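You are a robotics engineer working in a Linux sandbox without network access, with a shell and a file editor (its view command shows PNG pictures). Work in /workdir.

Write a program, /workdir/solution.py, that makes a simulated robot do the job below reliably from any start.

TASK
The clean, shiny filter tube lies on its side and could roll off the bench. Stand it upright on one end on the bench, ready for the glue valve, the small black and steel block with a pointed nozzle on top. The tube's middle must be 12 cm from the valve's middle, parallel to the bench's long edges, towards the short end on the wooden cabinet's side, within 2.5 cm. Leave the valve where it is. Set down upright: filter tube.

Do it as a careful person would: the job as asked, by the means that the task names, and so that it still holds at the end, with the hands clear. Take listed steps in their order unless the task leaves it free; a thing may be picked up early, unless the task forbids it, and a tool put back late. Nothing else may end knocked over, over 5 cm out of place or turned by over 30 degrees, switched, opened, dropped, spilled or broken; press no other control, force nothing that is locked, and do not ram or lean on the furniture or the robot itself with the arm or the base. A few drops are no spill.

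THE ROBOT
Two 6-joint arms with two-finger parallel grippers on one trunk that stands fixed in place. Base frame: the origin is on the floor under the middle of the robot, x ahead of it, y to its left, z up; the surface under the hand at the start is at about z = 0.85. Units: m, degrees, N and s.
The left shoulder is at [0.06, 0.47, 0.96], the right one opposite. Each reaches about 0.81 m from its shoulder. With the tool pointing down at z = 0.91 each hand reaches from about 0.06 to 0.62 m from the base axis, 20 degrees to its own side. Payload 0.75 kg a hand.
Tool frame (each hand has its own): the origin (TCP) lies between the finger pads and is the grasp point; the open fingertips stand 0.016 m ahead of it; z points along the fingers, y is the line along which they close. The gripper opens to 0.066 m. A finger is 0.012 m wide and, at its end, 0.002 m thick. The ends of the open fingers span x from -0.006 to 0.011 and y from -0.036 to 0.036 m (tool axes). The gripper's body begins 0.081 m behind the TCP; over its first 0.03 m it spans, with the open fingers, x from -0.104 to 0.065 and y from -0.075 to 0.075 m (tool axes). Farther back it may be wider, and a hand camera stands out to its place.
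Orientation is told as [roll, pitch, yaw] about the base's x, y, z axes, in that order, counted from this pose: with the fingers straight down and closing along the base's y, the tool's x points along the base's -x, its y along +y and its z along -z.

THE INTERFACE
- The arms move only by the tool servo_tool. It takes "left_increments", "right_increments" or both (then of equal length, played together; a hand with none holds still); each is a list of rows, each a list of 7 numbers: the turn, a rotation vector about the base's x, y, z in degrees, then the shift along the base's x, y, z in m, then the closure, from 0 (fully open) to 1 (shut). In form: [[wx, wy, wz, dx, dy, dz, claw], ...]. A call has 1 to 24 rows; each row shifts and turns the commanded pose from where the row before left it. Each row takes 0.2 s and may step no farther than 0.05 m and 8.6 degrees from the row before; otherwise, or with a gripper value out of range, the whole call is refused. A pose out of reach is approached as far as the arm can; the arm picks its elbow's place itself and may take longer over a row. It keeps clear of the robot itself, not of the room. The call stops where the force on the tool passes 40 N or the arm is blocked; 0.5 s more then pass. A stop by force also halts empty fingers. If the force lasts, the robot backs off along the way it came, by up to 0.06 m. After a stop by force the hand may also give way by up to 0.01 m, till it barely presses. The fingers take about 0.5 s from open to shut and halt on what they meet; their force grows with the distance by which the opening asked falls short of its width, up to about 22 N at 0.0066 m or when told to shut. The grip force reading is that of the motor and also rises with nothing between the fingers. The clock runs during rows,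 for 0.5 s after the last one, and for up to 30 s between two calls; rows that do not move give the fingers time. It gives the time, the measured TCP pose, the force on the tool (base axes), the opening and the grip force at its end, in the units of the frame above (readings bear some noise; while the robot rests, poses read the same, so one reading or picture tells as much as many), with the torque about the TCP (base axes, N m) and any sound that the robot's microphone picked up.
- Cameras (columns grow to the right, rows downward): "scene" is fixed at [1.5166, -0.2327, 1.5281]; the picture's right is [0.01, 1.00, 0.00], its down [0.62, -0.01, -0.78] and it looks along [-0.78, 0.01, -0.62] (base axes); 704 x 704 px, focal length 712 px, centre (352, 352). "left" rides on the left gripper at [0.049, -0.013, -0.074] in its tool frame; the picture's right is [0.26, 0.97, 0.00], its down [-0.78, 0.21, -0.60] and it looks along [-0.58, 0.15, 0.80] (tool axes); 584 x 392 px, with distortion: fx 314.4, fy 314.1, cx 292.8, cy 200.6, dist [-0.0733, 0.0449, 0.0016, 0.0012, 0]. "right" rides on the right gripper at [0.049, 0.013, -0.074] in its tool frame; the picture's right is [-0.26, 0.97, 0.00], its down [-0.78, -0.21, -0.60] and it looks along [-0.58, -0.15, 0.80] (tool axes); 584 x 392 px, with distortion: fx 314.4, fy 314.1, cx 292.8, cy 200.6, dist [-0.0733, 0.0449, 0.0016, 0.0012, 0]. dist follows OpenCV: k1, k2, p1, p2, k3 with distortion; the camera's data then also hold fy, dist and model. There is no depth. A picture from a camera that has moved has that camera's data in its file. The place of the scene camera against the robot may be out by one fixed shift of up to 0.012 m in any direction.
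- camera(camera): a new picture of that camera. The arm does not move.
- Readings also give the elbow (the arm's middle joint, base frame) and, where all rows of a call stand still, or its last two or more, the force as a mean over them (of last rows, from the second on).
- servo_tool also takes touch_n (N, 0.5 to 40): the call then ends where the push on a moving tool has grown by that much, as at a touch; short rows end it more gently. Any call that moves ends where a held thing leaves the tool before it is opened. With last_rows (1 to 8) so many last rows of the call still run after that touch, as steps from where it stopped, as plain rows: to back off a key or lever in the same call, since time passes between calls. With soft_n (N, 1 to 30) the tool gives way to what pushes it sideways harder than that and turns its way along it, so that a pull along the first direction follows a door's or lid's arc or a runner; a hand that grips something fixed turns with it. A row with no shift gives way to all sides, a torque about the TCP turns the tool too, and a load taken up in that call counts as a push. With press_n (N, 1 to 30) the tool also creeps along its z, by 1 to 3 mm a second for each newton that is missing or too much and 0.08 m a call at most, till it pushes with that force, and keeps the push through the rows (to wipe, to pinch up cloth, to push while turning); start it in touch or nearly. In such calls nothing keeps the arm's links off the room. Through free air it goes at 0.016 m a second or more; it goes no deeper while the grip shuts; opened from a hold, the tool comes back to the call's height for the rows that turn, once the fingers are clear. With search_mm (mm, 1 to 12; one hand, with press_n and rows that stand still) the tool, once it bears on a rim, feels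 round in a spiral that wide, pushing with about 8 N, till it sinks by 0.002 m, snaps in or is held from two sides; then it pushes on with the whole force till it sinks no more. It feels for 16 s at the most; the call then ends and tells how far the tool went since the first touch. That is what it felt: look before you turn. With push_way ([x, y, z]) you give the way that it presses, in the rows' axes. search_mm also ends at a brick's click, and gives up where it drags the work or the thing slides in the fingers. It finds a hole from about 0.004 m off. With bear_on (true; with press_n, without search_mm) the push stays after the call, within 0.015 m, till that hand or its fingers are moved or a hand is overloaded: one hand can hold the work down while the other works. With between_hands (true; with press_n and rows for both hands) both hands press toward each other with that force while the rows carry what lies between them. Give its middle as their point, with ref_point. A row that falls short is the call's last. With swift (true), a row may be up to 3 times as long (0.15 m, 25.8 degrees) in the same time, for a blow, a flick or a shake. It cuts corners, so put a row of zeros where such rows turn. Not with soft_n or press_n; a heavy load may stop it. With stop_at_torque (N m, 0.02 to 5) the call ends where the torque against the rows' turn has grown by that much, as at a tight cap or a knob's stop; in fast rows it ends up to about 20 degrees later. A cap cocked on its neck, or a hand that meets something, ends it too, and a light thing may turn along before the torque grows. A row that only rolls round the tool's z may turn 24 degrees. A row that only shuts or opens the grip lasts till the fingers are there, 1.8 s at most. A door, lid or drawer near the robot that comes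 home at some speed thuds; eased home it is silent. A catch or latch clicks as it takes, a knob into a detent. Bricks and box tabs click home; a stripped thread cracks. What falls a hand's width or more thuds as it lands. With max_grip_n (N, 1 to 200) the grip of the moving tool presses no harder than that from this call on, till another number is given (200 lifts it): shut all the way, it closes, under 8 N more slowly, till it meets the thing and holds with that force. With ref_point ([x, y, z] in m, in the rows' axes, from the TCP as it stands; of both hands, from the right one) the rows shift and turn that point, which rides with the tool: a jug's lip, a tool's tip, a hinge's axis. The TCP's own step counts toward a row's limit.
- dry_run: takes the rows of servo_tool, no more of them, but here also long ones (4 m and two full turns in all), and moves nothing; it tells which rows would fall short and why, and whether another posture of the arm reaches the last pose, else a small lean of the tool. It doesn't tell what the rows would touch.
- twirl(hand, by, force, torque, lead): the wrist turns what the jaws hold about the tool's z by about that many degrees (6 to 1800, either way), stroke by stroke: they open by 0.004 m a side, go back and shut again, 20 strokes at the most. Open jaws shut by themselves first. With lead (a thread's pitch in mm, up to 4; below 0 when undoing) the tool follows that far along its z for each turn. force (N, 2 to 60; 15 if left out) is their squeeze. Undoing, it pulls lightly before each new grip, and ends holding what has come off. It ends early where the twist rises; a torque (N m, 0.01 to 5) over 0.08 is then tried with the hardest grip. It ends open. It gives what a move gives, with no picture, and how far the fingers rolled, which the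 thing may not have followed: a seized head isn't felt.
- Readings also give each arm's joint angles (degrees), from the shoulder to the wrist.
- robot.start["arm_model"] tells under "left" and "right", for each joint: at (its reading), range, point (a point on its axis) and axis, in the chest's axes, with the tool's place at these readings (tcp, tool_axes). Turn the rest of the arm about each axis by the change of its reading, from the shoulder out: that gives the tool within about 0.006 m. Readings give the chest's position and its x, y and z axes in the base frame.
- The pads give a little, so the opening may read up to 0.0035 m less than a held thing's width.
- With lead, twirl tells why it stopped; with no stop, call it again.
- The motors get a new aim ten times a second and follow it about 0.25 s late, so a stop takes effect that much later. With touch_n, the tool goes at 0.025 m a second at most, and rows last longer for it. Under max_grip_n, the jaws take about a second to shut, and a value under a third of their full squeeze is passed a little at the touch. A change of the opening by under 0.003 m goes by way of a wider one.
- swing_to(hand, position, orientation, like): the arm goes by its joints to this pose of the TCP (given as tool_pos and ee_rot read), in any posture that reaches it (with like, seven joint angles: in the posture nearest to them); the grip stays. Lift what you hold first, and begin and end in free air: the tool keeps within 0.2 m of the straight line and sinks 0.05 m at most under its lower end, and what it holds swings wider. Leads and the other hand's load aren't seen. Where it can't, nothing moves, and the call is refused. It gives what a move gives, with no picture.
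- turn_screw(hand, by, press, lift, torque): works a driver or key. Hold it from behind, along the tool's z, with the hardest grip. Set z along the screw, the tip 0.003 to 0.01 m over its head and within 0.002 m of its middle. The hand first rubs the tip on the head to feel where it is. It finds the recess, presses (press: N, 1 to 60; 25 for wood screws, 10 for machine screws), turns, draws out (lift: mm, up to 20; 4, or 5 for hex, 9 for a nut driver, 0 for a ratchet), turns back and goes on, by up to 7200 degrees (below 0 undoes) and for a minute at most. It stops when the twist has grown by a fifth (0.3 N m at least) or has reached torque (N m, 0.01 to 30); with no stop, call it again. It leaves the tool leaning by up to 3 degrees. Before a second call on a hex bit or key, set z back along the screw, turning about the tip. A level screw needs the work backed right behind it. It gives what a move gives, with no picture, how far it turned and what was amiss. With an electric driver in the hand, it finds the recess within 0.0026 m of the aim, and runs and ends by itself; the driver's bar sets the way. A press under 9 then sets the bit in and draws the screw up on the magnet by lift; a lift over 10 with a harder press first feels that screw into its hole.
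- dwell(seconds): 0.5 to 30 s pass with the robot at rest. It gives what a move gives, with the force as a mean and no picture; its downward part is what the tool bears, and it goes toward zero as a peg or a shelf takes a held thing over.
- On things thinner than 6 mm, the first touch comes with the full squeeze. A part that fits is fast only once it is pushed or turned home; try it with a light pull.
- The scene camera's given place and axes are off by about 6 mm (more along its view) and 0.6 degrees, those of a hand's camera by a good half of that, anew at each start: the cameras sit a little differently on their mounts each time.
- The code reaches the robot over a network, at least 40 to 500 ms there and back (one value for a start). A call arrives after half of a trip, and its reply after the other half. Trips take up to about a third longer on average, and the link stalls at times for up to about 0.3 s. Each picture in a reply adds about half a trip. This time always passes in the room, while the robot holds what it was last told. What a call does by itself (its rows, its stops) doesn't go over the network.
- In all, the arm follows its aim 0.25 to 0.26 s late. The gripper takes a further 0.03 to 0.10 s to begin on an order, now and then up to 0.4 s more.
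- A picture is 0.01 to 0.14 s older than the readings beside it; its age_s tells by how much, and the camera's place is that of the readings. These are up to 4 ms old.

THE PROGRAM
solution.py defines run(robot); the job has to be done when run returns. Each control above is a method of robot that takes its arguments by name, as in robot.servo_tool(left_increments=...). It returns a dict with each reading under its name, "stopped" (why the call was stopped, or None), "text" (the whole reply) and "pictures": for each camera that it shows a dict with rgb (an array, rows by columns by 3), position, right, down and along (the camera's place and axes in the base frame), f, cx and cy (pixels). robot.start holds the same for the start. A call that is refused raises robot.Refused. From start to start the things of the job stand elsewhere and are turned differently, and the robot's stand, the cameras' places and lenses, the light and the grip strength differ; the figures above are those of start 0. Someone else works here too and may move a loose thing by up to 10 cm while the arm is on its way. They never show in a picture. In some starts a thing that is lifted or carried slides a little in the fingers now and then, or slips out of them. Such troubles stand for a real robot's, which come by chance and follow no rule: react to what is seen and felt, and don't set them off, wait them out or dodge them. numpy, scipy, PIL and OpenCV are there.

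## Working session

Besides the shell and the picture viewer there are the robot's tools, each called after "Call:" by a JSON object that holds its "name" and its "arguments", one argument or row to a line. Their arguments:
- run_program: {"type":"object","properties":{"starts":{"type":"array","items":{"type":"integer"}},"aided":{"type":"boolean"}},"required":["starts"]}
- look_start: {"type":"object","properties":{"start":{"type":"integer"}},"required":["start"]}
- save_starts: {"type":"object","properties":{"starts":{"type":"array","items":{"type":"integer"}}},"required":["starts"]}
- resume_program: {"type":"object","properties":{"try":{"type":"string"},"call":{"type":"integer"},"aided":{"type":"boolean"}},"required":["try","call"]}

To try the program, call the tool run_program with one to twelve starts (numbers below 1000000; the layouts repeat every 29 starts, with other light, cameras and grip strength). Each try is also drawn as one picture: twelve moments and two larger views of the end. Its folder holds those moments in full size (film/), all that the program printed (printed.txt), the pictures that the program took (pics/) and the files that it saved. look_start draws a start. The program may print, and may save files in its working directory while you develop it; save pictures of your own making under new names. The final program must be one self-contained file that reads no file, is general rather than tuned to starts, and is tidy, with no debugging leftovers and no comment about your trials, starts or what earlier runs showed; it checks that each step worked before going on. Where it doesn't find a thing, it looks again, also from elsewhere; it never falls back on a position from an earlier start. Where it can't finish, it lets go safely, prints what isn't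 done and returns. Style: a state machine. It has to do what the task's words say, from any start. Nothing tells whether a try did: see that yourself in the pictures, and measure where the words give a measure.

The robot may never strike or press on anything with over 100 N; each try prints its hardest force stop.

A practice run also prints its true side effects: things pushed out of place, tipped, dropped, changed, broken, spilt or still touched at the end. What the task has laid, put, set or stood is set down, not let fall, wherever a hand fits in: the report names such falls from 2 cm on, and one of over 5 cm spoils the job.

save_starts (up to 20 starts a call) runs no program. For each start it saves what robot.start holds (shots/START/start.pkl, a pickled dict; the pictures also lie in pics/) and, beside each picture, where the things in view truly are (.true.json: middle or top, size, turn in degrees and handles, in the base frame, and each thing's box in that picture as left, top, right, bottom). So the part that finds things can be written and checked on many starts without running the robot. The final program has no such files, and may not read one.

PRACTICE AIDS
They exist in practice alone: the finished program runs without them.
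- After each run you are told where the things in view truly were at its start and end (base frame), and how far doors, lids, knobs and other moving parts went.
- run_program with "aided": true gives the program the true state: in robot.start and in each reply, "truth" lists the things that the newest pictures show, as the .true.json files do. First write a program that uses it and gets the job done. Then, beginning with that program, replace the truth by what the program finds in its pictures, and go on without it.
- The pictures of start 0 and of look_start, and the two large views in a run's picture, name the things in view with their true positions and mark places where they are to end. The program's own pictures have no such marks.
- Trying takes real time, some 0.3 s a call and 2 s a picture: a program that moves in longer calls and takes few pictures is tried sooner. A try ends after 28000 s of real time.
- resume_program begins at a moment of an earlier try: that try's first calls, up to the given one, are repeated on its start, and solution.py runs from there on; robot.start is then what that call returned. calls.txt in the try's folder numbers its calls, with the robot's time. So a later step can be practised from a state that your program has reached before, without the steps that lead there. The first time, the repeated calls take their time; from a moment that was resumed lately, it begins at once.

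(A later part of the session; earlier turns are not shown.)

```bash
cd /workdir && cat solution.py | head -400
```

```text
"""Stand the clean filter tube upright beside the glue valve.

The tube is gripped at a slant, so that about half a turn of the wrist brings it upright.
A hand camera guides the grip and watches the tube in the fingers on its way; the scene camera
checks place and lean before the fingers open. Where the tube cannot be stood at the goal as it
is held, it is first set down where an arm can grip it better. What is hidden from the scene
camera is searched for, and measured, with the hand cameras.
"""
import contextlib
import enum
import functools
import itertools
from collections import namedtuple

import cv2
import numpy as np
from scipy.spatial.transform import Rotation

BENCH_Z = 0.85
WORK_AREA = ((0.28, 0.76), (-0.45, 0.45))
TUBE_LENGTH, TUBE_RADIUS, BORE_RADIUS = 0.114, 0.0145, 0.0105
VALVE_HEIGHT, VALVE_RADIUS, VALVE_GLINT_HEIGHT = 0.102, 0.03, 0.066
VALVE_BASE_HEIGHT, VALVE_BASE_RADIUS = 0.032, 0.021
CABINET_HEIGHT = 0.37
WOOD_REDNESS = 0.13
GOAL_DISTANCE = 0.12

UP = np.array([0.0, 0.0, 1.0])
CIRCLE = np.linspace(0, 2 * np.pi, 16, endpoint=False)
TOOL_DOWN = np.diag([-1.0, 1.0, -1.0])
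TOOL_AHEAD = np.array([[0.0, 0.0, 1.0], [0.0, 1.0, 0.0], [-1.0, 0.0, 0.0]])

Pose = namedtuple("Pose", "point axes")
Tube = namedtuple("Tube", "middle axis")
Post = namedtuple("Post", "place radius height")


# ---------------------------------------------------------------- geometry

def norm(v):
    return np.linalg.norm(v, axis=-1)


def unit(v):
    return v / np.maximum(norm(v), 1e-9)[..., None]


def flat(v):
    return v * np.array([1.0, 1.0, 0.0])


def heading(degrees):
    a = np.radians(degrees)
    return np.stack([np.cos(a), np.sin(a), np.zeros_like(a)], -1)


def bearing(v):
    return np.degrees(np.arctan2(v[1], v[0]))


def angle_between_lines(a, b):
    return np.degrees(np.arccos(np.clip(np.abs(np.sum(a * b, -1)), 0.0, 1.0)))


def turn(axis, degrees):
    c, s = np.cos(np.radians(degrees)), np.sin(np.radians(degrees))
    return np.array({"x": [[1, 0, 0], [0, c, -s], [0, s, c]],
                     "y": [[c, 0, s], [0, 1, 0], [-s, 0, c]],
                     "z": [[c, -s, 0], [s, c, 0], [0, 0, 1]]}[axis])


def rest_height(axis):
    """Height of the tube's middle when its lowest point is on the bench."""
    rise = np.minimum(np.abs(axis[..., 2]), 1.0)
    return BENCH_Z + rise * TUBE_LENGTH / 2 + np.sqrt(1 - rise ** 2) * TUBE_RADIUS


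def resting(place, axis):
    return Tube(flat(place) + UP * rest_height(axis)[..., None], axis)


def is_standing(tube):
    return abs(tube.axis[2]) > 0.7


# ---------------------------------------------------------------- seeing

def blur(image, sigma):
    return cv2.GaussianBlur(image, (0, 0), sigma)


class View:
    """A picture as maps of brightness, redness and speckle, with the camera's geometry."""

    def __init__(self, picture):
        self.position = np.array(picture["position"], float)
        self.axes = np.array([picture[k] for k in ("right", "down", "along")], float)
        self.focal = np.array([picture["f"], picture.get("fy", picture["f"])])
        self.centre = np.array([picture["cx"], picture["cy"]])
        self.dist = picture.get("dist", np.zeros(5))
        rgb = picture["rgb"].astype(np.float32)
        self.size = np.array(rgb.shape[1::-1])

        pixels, inside = self.project(bench_grid(0.02))
        u, v = pixels[inside].astype(int).T if inside.sum() > 20 else np.indices(self.size)[:, ::8, ::8].reshape(2, -1)
        grey = rgb.mean(2)
        lit = grey[v, u] > 0.5 * np.percentile(grey[v, u], 80)
        u, v = u[lit], v[lit]
        light = np.log(blur(grey, 0.6) / np.median(grey[v, u]) + 0.05)
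        red = blur(np.log(rgb[..., 0] + 6) - np.log(rgb[..., 1] + 6), 0.7)
        red -= np.median(red[v, u])
        self.grey = np.uint8(grey)
        self.wood = cv2.morphologyEx(np.uint8((red > WOOD_REDNESS) & (light > -0.7)), cv2.MORPH_OPEN, np.ones((9, 9)))
        red = np.clip(red, -0.1, 0.14) * np.clip((light + 1.2) / 0.4, 0, 1)
        speckle = self._speckle(np.log(np.exp(light) + 0.5))
        speckle = np.clip(np.log(speckle / np.median(speckle[v, u]) + 1e-3), 0.0, 2.2)
        self.maps = np.dstack([light, red, speckle]).astype(np.float32)

    @staticmethod
    def _speckle(image):
        """Contrast in the direction that has least of it: high on holes, low on streaks and edges."""
        gy, gx = np.gradient(image)
        xx, xy, yy = (blur(a, 1.4) for a in (gx * gx, gx * gy, gy * gy))
        return np.sqrt(np.maximum((xx + yy) / 2 - np.hypot((xx - yy) / 2, xy), 1e-10))

    def hide(self, mask):
        """Count these pixels as covered, as the robot's black parts are."""
        self.maps[mask > 0] = (-2.0, 0.0, 0.0)

    def level_blacks(self):
        """Take the contrast out of black parts, so that no spot on the gripper passes for the tube's bore."""
        self.maps[..., 0] = np.maximum(self.maps[..., 0], -1.3)

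    def hide_valve(self, valve):
        shape = Cylinders(valve[None] + UP * 0.04, UP[None], 0.08, VALVE_BASE_RADIUS, self.position)
        pixels, seen = self.project(shape.outline(2, 8)[0])
        if seen.any():
            self.hide(cv2.fillConvexPoly(np.zeros_like(self.wood), np.int32(pixels), 1))

    def to_bench(self, pixels):
        """Where the rays through pixels of an undistorted picture meet the bench's plane."""
        rays = np.append((pixels - self.centre) / self.focal, np.ones((len(pixels), 1)), 1) @ self.axes
        return self.position + rays * (BENCH_Z - self.position[2]) / np.minimum(rays[:, 2:], -1e-3)

    def project(self, points):
        """Pixels of points, and whether they fall in the picture."""
        local = (points - self.position) @ self.axes.T
        xy = local[..., :2] / np.maximum(local[..., 2:], 1e-3)
        r2 = np.minimum(np.sum(xy * xy, -1, keepdims=True), 2.0)
        pixels = xy * (1 + self.dist[0] * r2 + self.dist[1] * r2 * r2) * self.focal + self.centre
        return pixels, self.contains(pixels) & (local[..., 2] > 0.01)

    def contains(self, pixels):
        return np.all((pixels >= 2) & (pixels < self.size - 2), -1)

    def sample(self, pixels):
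        """Brightness, redness and speckle at an array of pixels."""
        grid = np.clip(pixels, -9, 9999).astype(np.float32).reshape(len(pixels), -1, 2)
        values = cv2.remap(self.maps, grid, None, cv2.INTER_LINEAR, borderMode=cv2.BORDER_REPLICATE)
        return np.moveaxis(values.reshape(pixels.shape[:-1] + (3,)), -1, 0)

    def across(self, outline, reach):
        """The maps just inside and just outside closed outlines, and which points are in the picture."""
        pixels, seen = self.project(outline)
        along = unit(np.roll(pixels, -1, 1) - np.roll(pixels, 1, 1))
        outward = np.stack([along[..., 1], -along[..., 0]], -1)
        outward *= np.sign(np.sum(outward * (pixels - pixels.mean(1, keepdims=True)), (1, 2)))[:, None, None]
        width = np.maximum(reach * self.focal[0] / norm(outline - self.position), 2.0)[..., None]
        inner, outer = (sum(self.sample(pixels + side * k * width * outward) for k in (0.35, 1.0)) / 2
                        for side in (-1, 1))
        return inner, outer, seen


def bench_grid(step, area=WORK_AREA):
    x, y = np.meshgrid(*(np.arange(low, high, step) for low, high in area))
    return np.stack([x.ravel(), y.ravel(), np.full(x.size, BENCH_Z)], -1)


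class Cylinders:
    """A batch of equal cylinders as seen from an eye."""

    def __init__(self, middle, axis, length, radius, eye):
        height = np.sum((eye - middle) * axis, -1, keepdims=True)
        aside = eye - middle - height * axis
        self.middle, self.radius, self.half = middle, radius, length / 2
        self.axis = axis * np.where(height < 0, -1, 1)
        self.facing = (np.abs(height[:, 0]) - self.half) / norm(eye - middle - self.half * self.axis)
        self.front = unit(aside)
        self.side = np.cross(self.axis, self.front)
        self.tangent = np.arccos(np.minimum(radius / np.maximum(norm(aside), 1e-6), 0.9))[:, None]

    def points(self, along, angle, radius):
        """Points `along` half lengths towards the eye's end and `angle` round from the eye's side."""
        along, angle = np.broadcast_arrays(np.atleast_2d(along), np.atleast_2d(angle))
        return (self.middle[:, None] + (along * self.half)[..., None] * self.axis[:, None]
                + radius * (np.cos(angle)[..., None] * self.front[:, None]
                            + np.sin(angle)[..., None] * self.side[:, None]))

    def outline(self, per_side, per_end):
        """The silhouette: one side, the near end, the other side, the far end."""
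        line, arc = np.linspace(-0.9, 0.9, per_side), (np.arange(per_end) + 0.5) / per_end
        t = self.tangent
        near = np.where(self.facing[:, None] > 0, t + arc * 2 * (np.pi - t), t - arc * 2 * t)
        parts = ((line, t), (1.0, near), (-line, -t), (-1.0, arc * 2 * t - t))
        return np.concatenate([self.points(along, angle, self.radius) for along, angle in parts], 1)


def bore_score(view, shape, reach):
    """How well the tubes' near ends match a dark bore in a bright rim; 0 where they are out of the picture."""
    inner, outer, seen = view.across(shape.points(1.0, CIRCLE, BORE_RADIUS), min(reach ** 1.7, 0.3) * TUBE_RADIUS)
    return np.where(seen, np.tanh((outer[0] - inner[0]) / 1.2) - 0.3, 0.0).mean(1)


def tube_score(view, middle, axis, reach):
    """How well tubes at these poses explain the picture, from about 0 to 1."""
    shape = Cylinders(middle, axis, TUBE_LENGTH, TUBE_RADIUS, view.position)
    inner, outer, seen = view.across(shape.outline(10, 6), reach * TUBE_RADIUS)
    edge = 0.55 * np.tanh((inner[1] - outer[1]) / 0.05) + 0.45 * np.tanh(inner[2] - outer[2])
    edge = np.where(seen & (outer[0] > -1.2), edge, 0.15).mean(1)

    pixels, seen = view.project(shape.points(np.tile(np.linspace(-0.8, 0.7, 7), 2),
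                                             np.repeat([-0.4, 0.4], 7) * shape.tangent, TUBE_RADIUS))
    light, _, speckle = view.sample(pixels)
    skin = np.where(seen & (light > -1.0), np.tanh(speckle - 0.6), 0.0).mean(1)
    return 0.7 * edge + 0.3 * skin + 0.5 * np.clip(shape.facing * 1.5, 0, 1) * bore_score(view, shape, reach)


def end_on_score(view, middle, axis, reach):
    """The same for tubes that point at the camera, so that the far opening shows through the near one."""
    shape = Cylinders(middle, axis, TUBE_LENGTH, TUBE_RADIUS, view.position)
    rim = shape.points(-1.0, CIRCLE, BORE_RADIUS)
    rays = view.position - rim
    entry = rim + rays * TUBE_LENGTH / np.maximum(np.sum(rays * shape.axis[:, None], -1, keepdims=True), 1e-3)
    shows = norm(entry - shape.points(1.0, 0.0, 0.0)) < 0.85 * BORE_RADIUS
    inner, outer, _ = view.across(rim, reach * BORE_RADIUS)
    ring = np.maximum(inner[0], view.sample(view.project(rim)[0])[0])
    opening = np.where(shows, np.tanh((ring - outer[0]) / 0.5) - 0.3, 0.0).mean(1)
    return 0.8 * bore_score(view, shape, reach) + 0.4 * opening + 0.2


def valve_score(view, place, axis, reach, behind_wood):
    """How well valves at these places explain the picture: a lone black block under a lighter one.

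    Where the picture shows wood, the block counts as matched to the degree `behind_wood`.
    """
    shape = Cylinders(flat(place) + UP * (BENCH_Z + VALVE_BASE_HEIGHT / 2), axis,
                      VALVE_BASE_HEIGHT, VALVE_BASE_RADIUS, view.position)
    inner, outer, seen = view.across(shape.outline(5, 8), reach * VALVE_BASE_RADIUS * 0.7)
    edge = np.where(inner[1] > WOOD_REDNESS, behind_wood, seen * np.tanh(outer[0] - inner[0]))
    edge = np.delete(edge, np.s_[5:13], 1).mean(1)

    def darkness(points, on_wood=0.0):
        pixels, seen = view.project(points)
        light, red, _ = view.sample(pixels)
        return np.where(seen, np.where(red > WOOD_REDNESS, on_wood, np.clip(-light / 0.6 - 0.9, 0, 1)), 0.3)

    base = shape.points(np.repeat([-0.5, 0.4], 4), np.tile([-0.9, -0.5, 0.5, 0.9], 2), 0.017)
    base = darkness(base, behind_wood).mean(1)
    top = darkness(shape.points(np.array([3.5, 4.5, 5.5]), 0.0, 0.0)).mean(1)
    beside = darkness(shape.points(0.0, np.linspace(-2.3, 2.3, 24), 0.06))
    beside = np.sort(beside, 1)[:, -4:].mean(1)
    pixels, _ = view.project(shape.points(np.array([2.8, 3.2, 3.6]), 0.0, 0.0))
    glint = np.tanh(view.sample(pixels)[2]).mean(1)
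    return 0.5 * edge + 0.55 * base + 0.25 * glint - 0.3 * top - 0.25 * beside - 0.2


def refine(score, places, axes, spread, wobble, rounds=12):
    """Climb from the best pairs of places and axes by random steps that narrow round by round.

    A place is x, y and the height of the thing's lowest point; `spread` and `wobble` say
    how far place and axis are varied in each direction.
    """
    random = np.random.default_rng(0)
    place, axis = np.repeat(places, len(axes), 0), np.tile(axes, (len(places), 1))
    for stage in range(rounds):
        reach = max(0.75 * 0.82 ** stage, 0.2)
        values = np.concatenate([score(place[i:i + 3000], axis[i:i + 3000], reach)
                                 for i in range(0, len(place), 3000)])
        best = np.argsort(-values)[:max(40 - 6 * stage, 8)]
        if stage == rounds - 1:
            return place[best[0]], axis[best[0]], float(values[best[0]])
        parents = np.concatenate([best, random.choice(best, 500)])
        scale = 0.75 ** stage * (np.arange(len(parents)) >= len(best))[:, None]
        place = place[parents] + random.normal(size=(len(parents), 3)) * scale * spread
        axis = unit(axis[parents] + random.normal(size=(len(parents), 3)) * scale * wobble)


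def speckled_places(view, height):
    """The places of the work area that look most speckled at a height over the bench."""
    places = bench_grid(0.007)
    pixels, seen = view.project(places + UP * height)
    u, v = pixels[seen].astype(int).T
    return places[seen][np.argsort(-blur(view.maps[..., 2], 3.0)[v, u])[:1200]]


def find_tube(view, valve):
    """Search the work area for the tube, standing or lying. Gives the tube and its score."""
    def score(place, axis, reach):
        on_valve = valve is not None and norm(flat(place - valve.place)) < valve.radius + TUBE_RADIUS
        return tube_score(view, resting(place, axis).middle, axis, reach) - on_valve

    def search(axes, wobble):
        places = speckled_places(view, rest_height(axes[0]) - BENCH_Z)
        if not len(places):
            return None, 0.0
        place, axis, value = refine(score, places, axes, (0.004, 0.004, 0), wobble)
        return resting(place, axis), value

    view.hide(view.wood)
    standing = search(UP[None], 0)
    if valve is not None:
        view.hide_valve(valve.place)
    lying = search(heading(np.arange(0, 180, 15.0)), (0.1, 0.1, 0))
    return max(standing, lying, key=lambda found: found[1])


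def centre_on_collar(view, place):
    """Correct a valve's place by the middle of the glints on and round its steel collar."""
    point = place + UP * VALVE_GLINT_HEIGHT
    steps = np.linspace(-0.025, 0.025, 26)
    patch = steps[:, None, None] * view.axes[1] + steps[:, None] * view.axes[0]
    for _ in range(6):
        light = np.exp(view.sample(view.project(point + patch)[0])[0])
        glints = np.hypot(*np.gradient(light)) * (cv2.erode(light, np.ones((5, 5))) > 0.35)
        weights = glints * np.exp(-(norm(patch) / 0.014) ** 2) + 1e-9
        point = point + np.tensordot(weights, patch) / weights.sum()
    ray = point - view.position
    change = flat(point - place + ray * (BENCH_Z + VALVE_GLINT_HEIGHT - point[2]) / ray[2])
    return place + change if norm(change) < 0.015 else place


def around(point, radius, step):
    """Places on the bench within a radius of a point."""
    places = bench_grid(step, [(c - radius, c + radius) for c in point[:2]])
    return places[norm(flat(places - point)) <= radius]


def find_valve(view, near=None):
    """Search the work area for the valve, or search near a place for one that the cabinet partly hides.

    Gives its place on the bench and its score.
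    """
    places = bench_grid(0.007) if near is None else around(near, 0.08, 0.004)
    places = places[view.project(places)[1]]
    if not len(places):
        return None, 0.0
    score = functools.partial(valve_score, view, behind_wood=0.0 if near is None else 0.5)
    place, _, value = refine(score, places, UP[None], (0.004, 0.004, 0), 0, rounds=9)
    return centre_on_collar(view, place), value


def fit_near_hand(view, guess, radius):
    """Fit a resting tube near a guess in a hand camera, whose own height and lean are uncertain."""
    def middle(place, axis):
        return resting(place, axis).middle + UP * (place[..., 2:] - BENCH_Z)

    def score(place, axis, reach):
        lean = angle_between_lines(axis, UP) - (0 if is_standing(guess) else 90)
        doubt = 0.03 * ((place[:, 2] - BENCH_Z) / 0.025) ** 2 + 0.03 * (lean / 7) ** 2
        return tube_score(view, middle(place, axis), axis, reach) - doubt

    axes = UP[None] if is_standing(guess) else heading(bearing(guess.axis) + np.arange(0, 180, 15.0))
    places = around(guess.middle, radius, 0.008)
    places = np.concatenate([places + UP * rise for rise in (-0.012, 0, 0.012)])
    place, axis, value = refine(score, places, axes, 0.005, 0.08, rounds=16)
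    return Tube(middle(place, axis), axis), value


def fit_in_fingers(view, pose, expected):
    """Fit the held tube in its own hand's camera. It passes between the pads; gives it in the tool's frame."""
    def score(top, axis, reach):
        middle = top + axis * TUBE_LENGTH / 2
        doubt = (0.03 * (norm(np.cross(middle - 0.01 * UP, axis)) / 0.01) ** 2 + 0.05 * (axis[:, 1] / 0.05) ** 2
                 + (norm(middle) / 0.085) ** 8 + 0.04 * np.tanh((angle_between_lines(axis, expected.axis) / 12) ** 2))
        middle, axis = pose.point + middle @ pose.axes.T, axis @ pose.axes.T
        side_on = np.clip(norm(np.cross(view.position - middle, axis)) / TUBE_RADIUS - 1.2, 0, 1)
        return (side_on * tube_score(view, middle, axis, reach)
                + (1 - side_on) * end_on_score(view, middle, axis, reach) - doubt)

    axes = np.array([turn("y", -slant)[:, 2] for slant in range(-60, 120, 6)])
    tops = np.array([(x, 0, z) for x in np.arange(-0.05, 0.07, 0.005) for z in np.arange(-0.06, 0.02, 0.005)])
    top, axis, value = refine(score, tops, axes, (0.003, 0.0015, 0.003), (0.1, 0.03, 0.1), rounds=14)
    return Tube((top + axis * TUBE_LENGTH / 2) * (1, 0, 1), unit(axis * (1, 0, 1))), value


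def fit_on_foot(view, expected):
    """Fit a tube that stands about as expected, with its bright rim up. The axes point to the foot."""
    def score(place, axis, reach):
        middle = resting(place, axis).middle
        rim = Cylinders(middle, axis, TUBE_LENGTH, TUBE_RADIUS, view.position).points(
            1.0, CIRCLE, (BORE_RADIUS + TUBE_RADIUS) / 2)
        shine = np.tanh(view.sample(view.project(rim)[0])[0]).mean(1)
        doubt = (0.02 * (angle_between_lines(axis, expected.axis) / 12) ** 2
                 + (norm(flat(place - expected.middle)) / 0.1) ** 4)
        return tube_score(view, middle, axis, reach) + 0.15 * shine - doubt

    axes = unit(expected.axis + np.array([[x, y, 0] for x in (-0.15, 0, 0.15) for y in (-0.15, 0, 0.15)]))
    view.hide(view.wood)
    view.level_blacks()
    places = around(expected.middle, 0.06, 0.005)
```

View /workdir/runs/047_start4028/film.png

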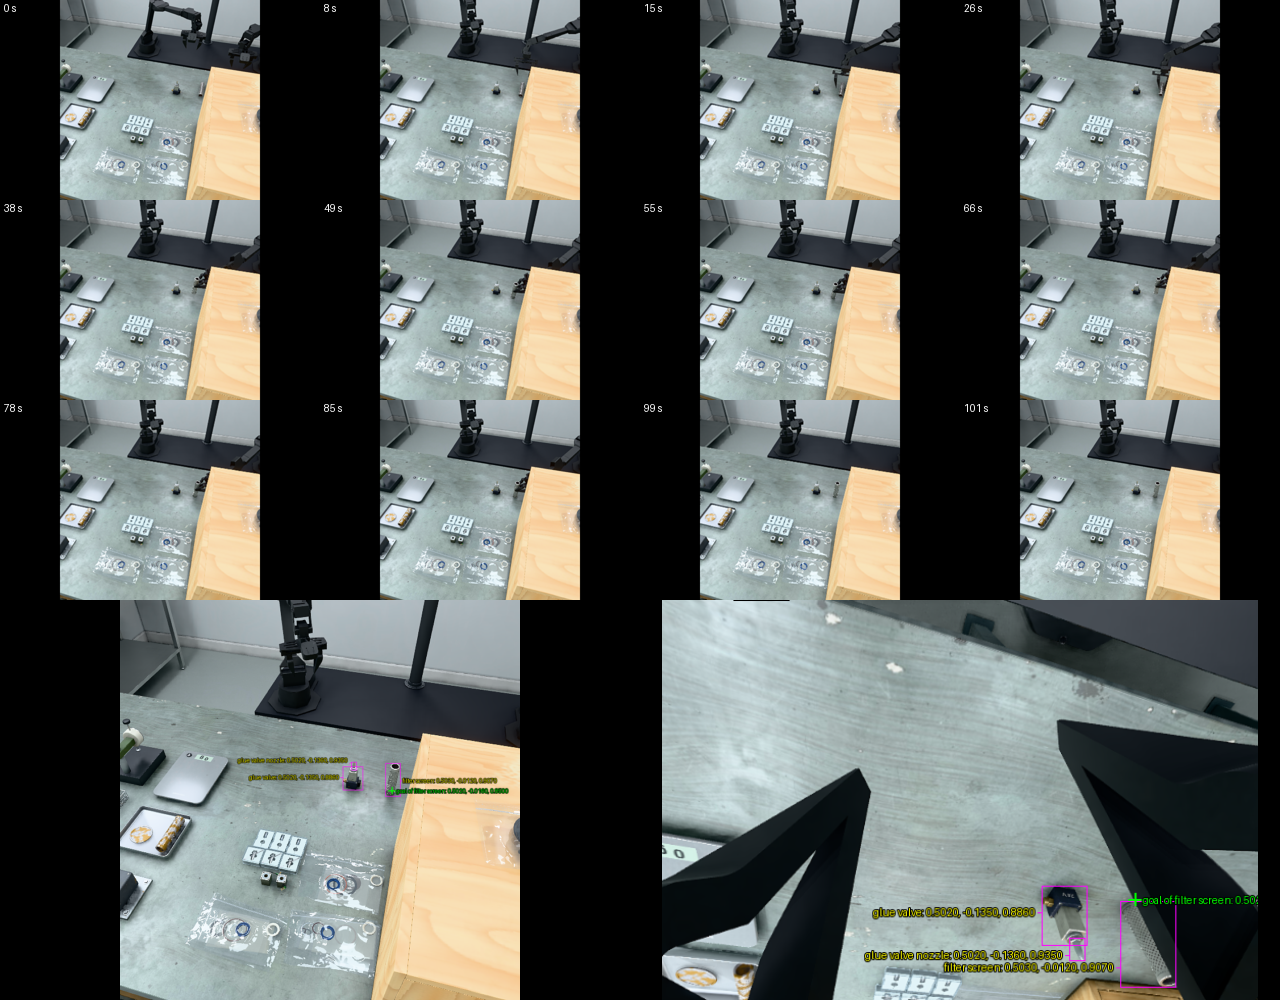

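```bash
cd /workdir && for d in runs/04[4-7]_*; do printf "%s %s | " $d $(md5sum $d/solution.py | cut -c1-8); tail -1 $d/printed.txt; done; sed -n 400,1131p solution.py | grep -nE "#|start [0-9]|trial" 
```

```text
runs/044_start1038 772bf338 | Done: the filter tube stands 6 mm from its place beside the valve.
runs/044_start3084 772bf338 | Done: the filter tube stands 8 mm from its place beside the valve.
runs/044_start3104 772bf338 | Done: the filter tube stands 3 mm from its place beside the valve.
runs/044_start3207 772bf338 | Done: the filter tube stands 0 mm from its place beside the valve.
runs/045_start4000 772bf338 | Done: the filter tube stands 3 mm from its place beside the valve.
runs/045_start4001 772bf338 | Done: the filter tube stands 5 mm from its place beside the valve.
runs/045_start4002 772bf338 | Done: the filter tube stands 7 mm from its place beside the valve.
runs/045_start4003 772bf338 | Done: the filter tube stands 6 mm from its place beside the valve.
runs/045_start4004 772bf338 | Done: the filter tube stands 12 mm from its place beside the valve.
runs/045_start4005 772bf338 | Done: the filter tube stands 6 mm from its place beside the valve.
runs/045_start4006 772bf338 | Done: the filter tube stands 12 mm from its place beside the valve.
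runs/045_start4007 772bf338 | Done: the filter tube stands 5 mm from its place beside the valve.
runs/045_start4008 772bf338 | Done: the filter tube stands 7 mm from its place beside the valve.
runs/045_start4009 772bf338 | Done: the filter tube stands 4 mm from its place beside the valve.
runs/046_start4010 772bf338 | Done: the filter tube stands 5 mm from its place beside the valve.
runs/046_start4011 772bf338 | Done: the filter tube stands 9 mm from its place beside the valve.
runs/046_start4012 772bf338 | Done: the filter tube stands 3 mm from its place beside the valve.
runs/046_start4013 772bf338 | Done: the filter tube stands 5 mm from its place beside the valve.
runs/046_start4014 772bf338 | Done: the filter tube stands 5 mm from its place beside the valve.
runs/046_start4015 772bf338 | Done: the filter tube stands 7 mm from its place beside the valve.
runs/046_start4016 772bf338 | Done: the filter tube stands 9 mm from its place beside the valve.
runs/046_start4017 772bf338 | Done: the filter tube stands 3 mm from its place beside the valve.
runs/046_start4018 772bf338 | Done: the filter tube stands 2 mm from its place beside the valve.
runs/047_start4019 772bf338 | Done: the filter tube stands 5 mm from its place beside the valve.
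runs/047_start4020 772bf338 | Done: the filter tube stands 8 mm from its place beside the valve.
runs/047_start4021 772bf338 | Done: the filter tube stands 4 mm from its place beside the valve.
runs/047_start4022 772bf338 | Done: the filter tube stands 10 mm from its place beside the valve.
runs/047_start4023 772bf338 | Done: the filter tube stands 1 mm from its place beside the valve.
runs/047_start4024 772bf338 | Done: the filter tube stands 1 mm from its place beside the valve.
runs/047_start4025 772bf338 | Done: the filter tube stands 12 mm from its place beside the valve.
runs/047_start4026 772bf338 | Done: the filter tube stands 7 mm from its place beside the valve.
runs/047_start4027 772bf338 | Done: the filter tube stands 3 mm from its place beside the valve.
runs/047_start4028 772bf338 | Done: the filter tube stands 4 mm from its place beside the valve.
36:# ---------------------------------------------------------------- moving
247:# ---------------------------------------------------------------- planning
368:# ---------------------------------------------------------------- the job
376:SWEEP_PLACES = ((0.31, 0.23, 0.2, 0), (0.34, 0.14, 0.32, 20), (0.28, 0.0, 0.26, 20))  # x, aside, height, inward yaw
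425:    # What is known of the bench
479:    # Moves that several states share
542:    # States
```

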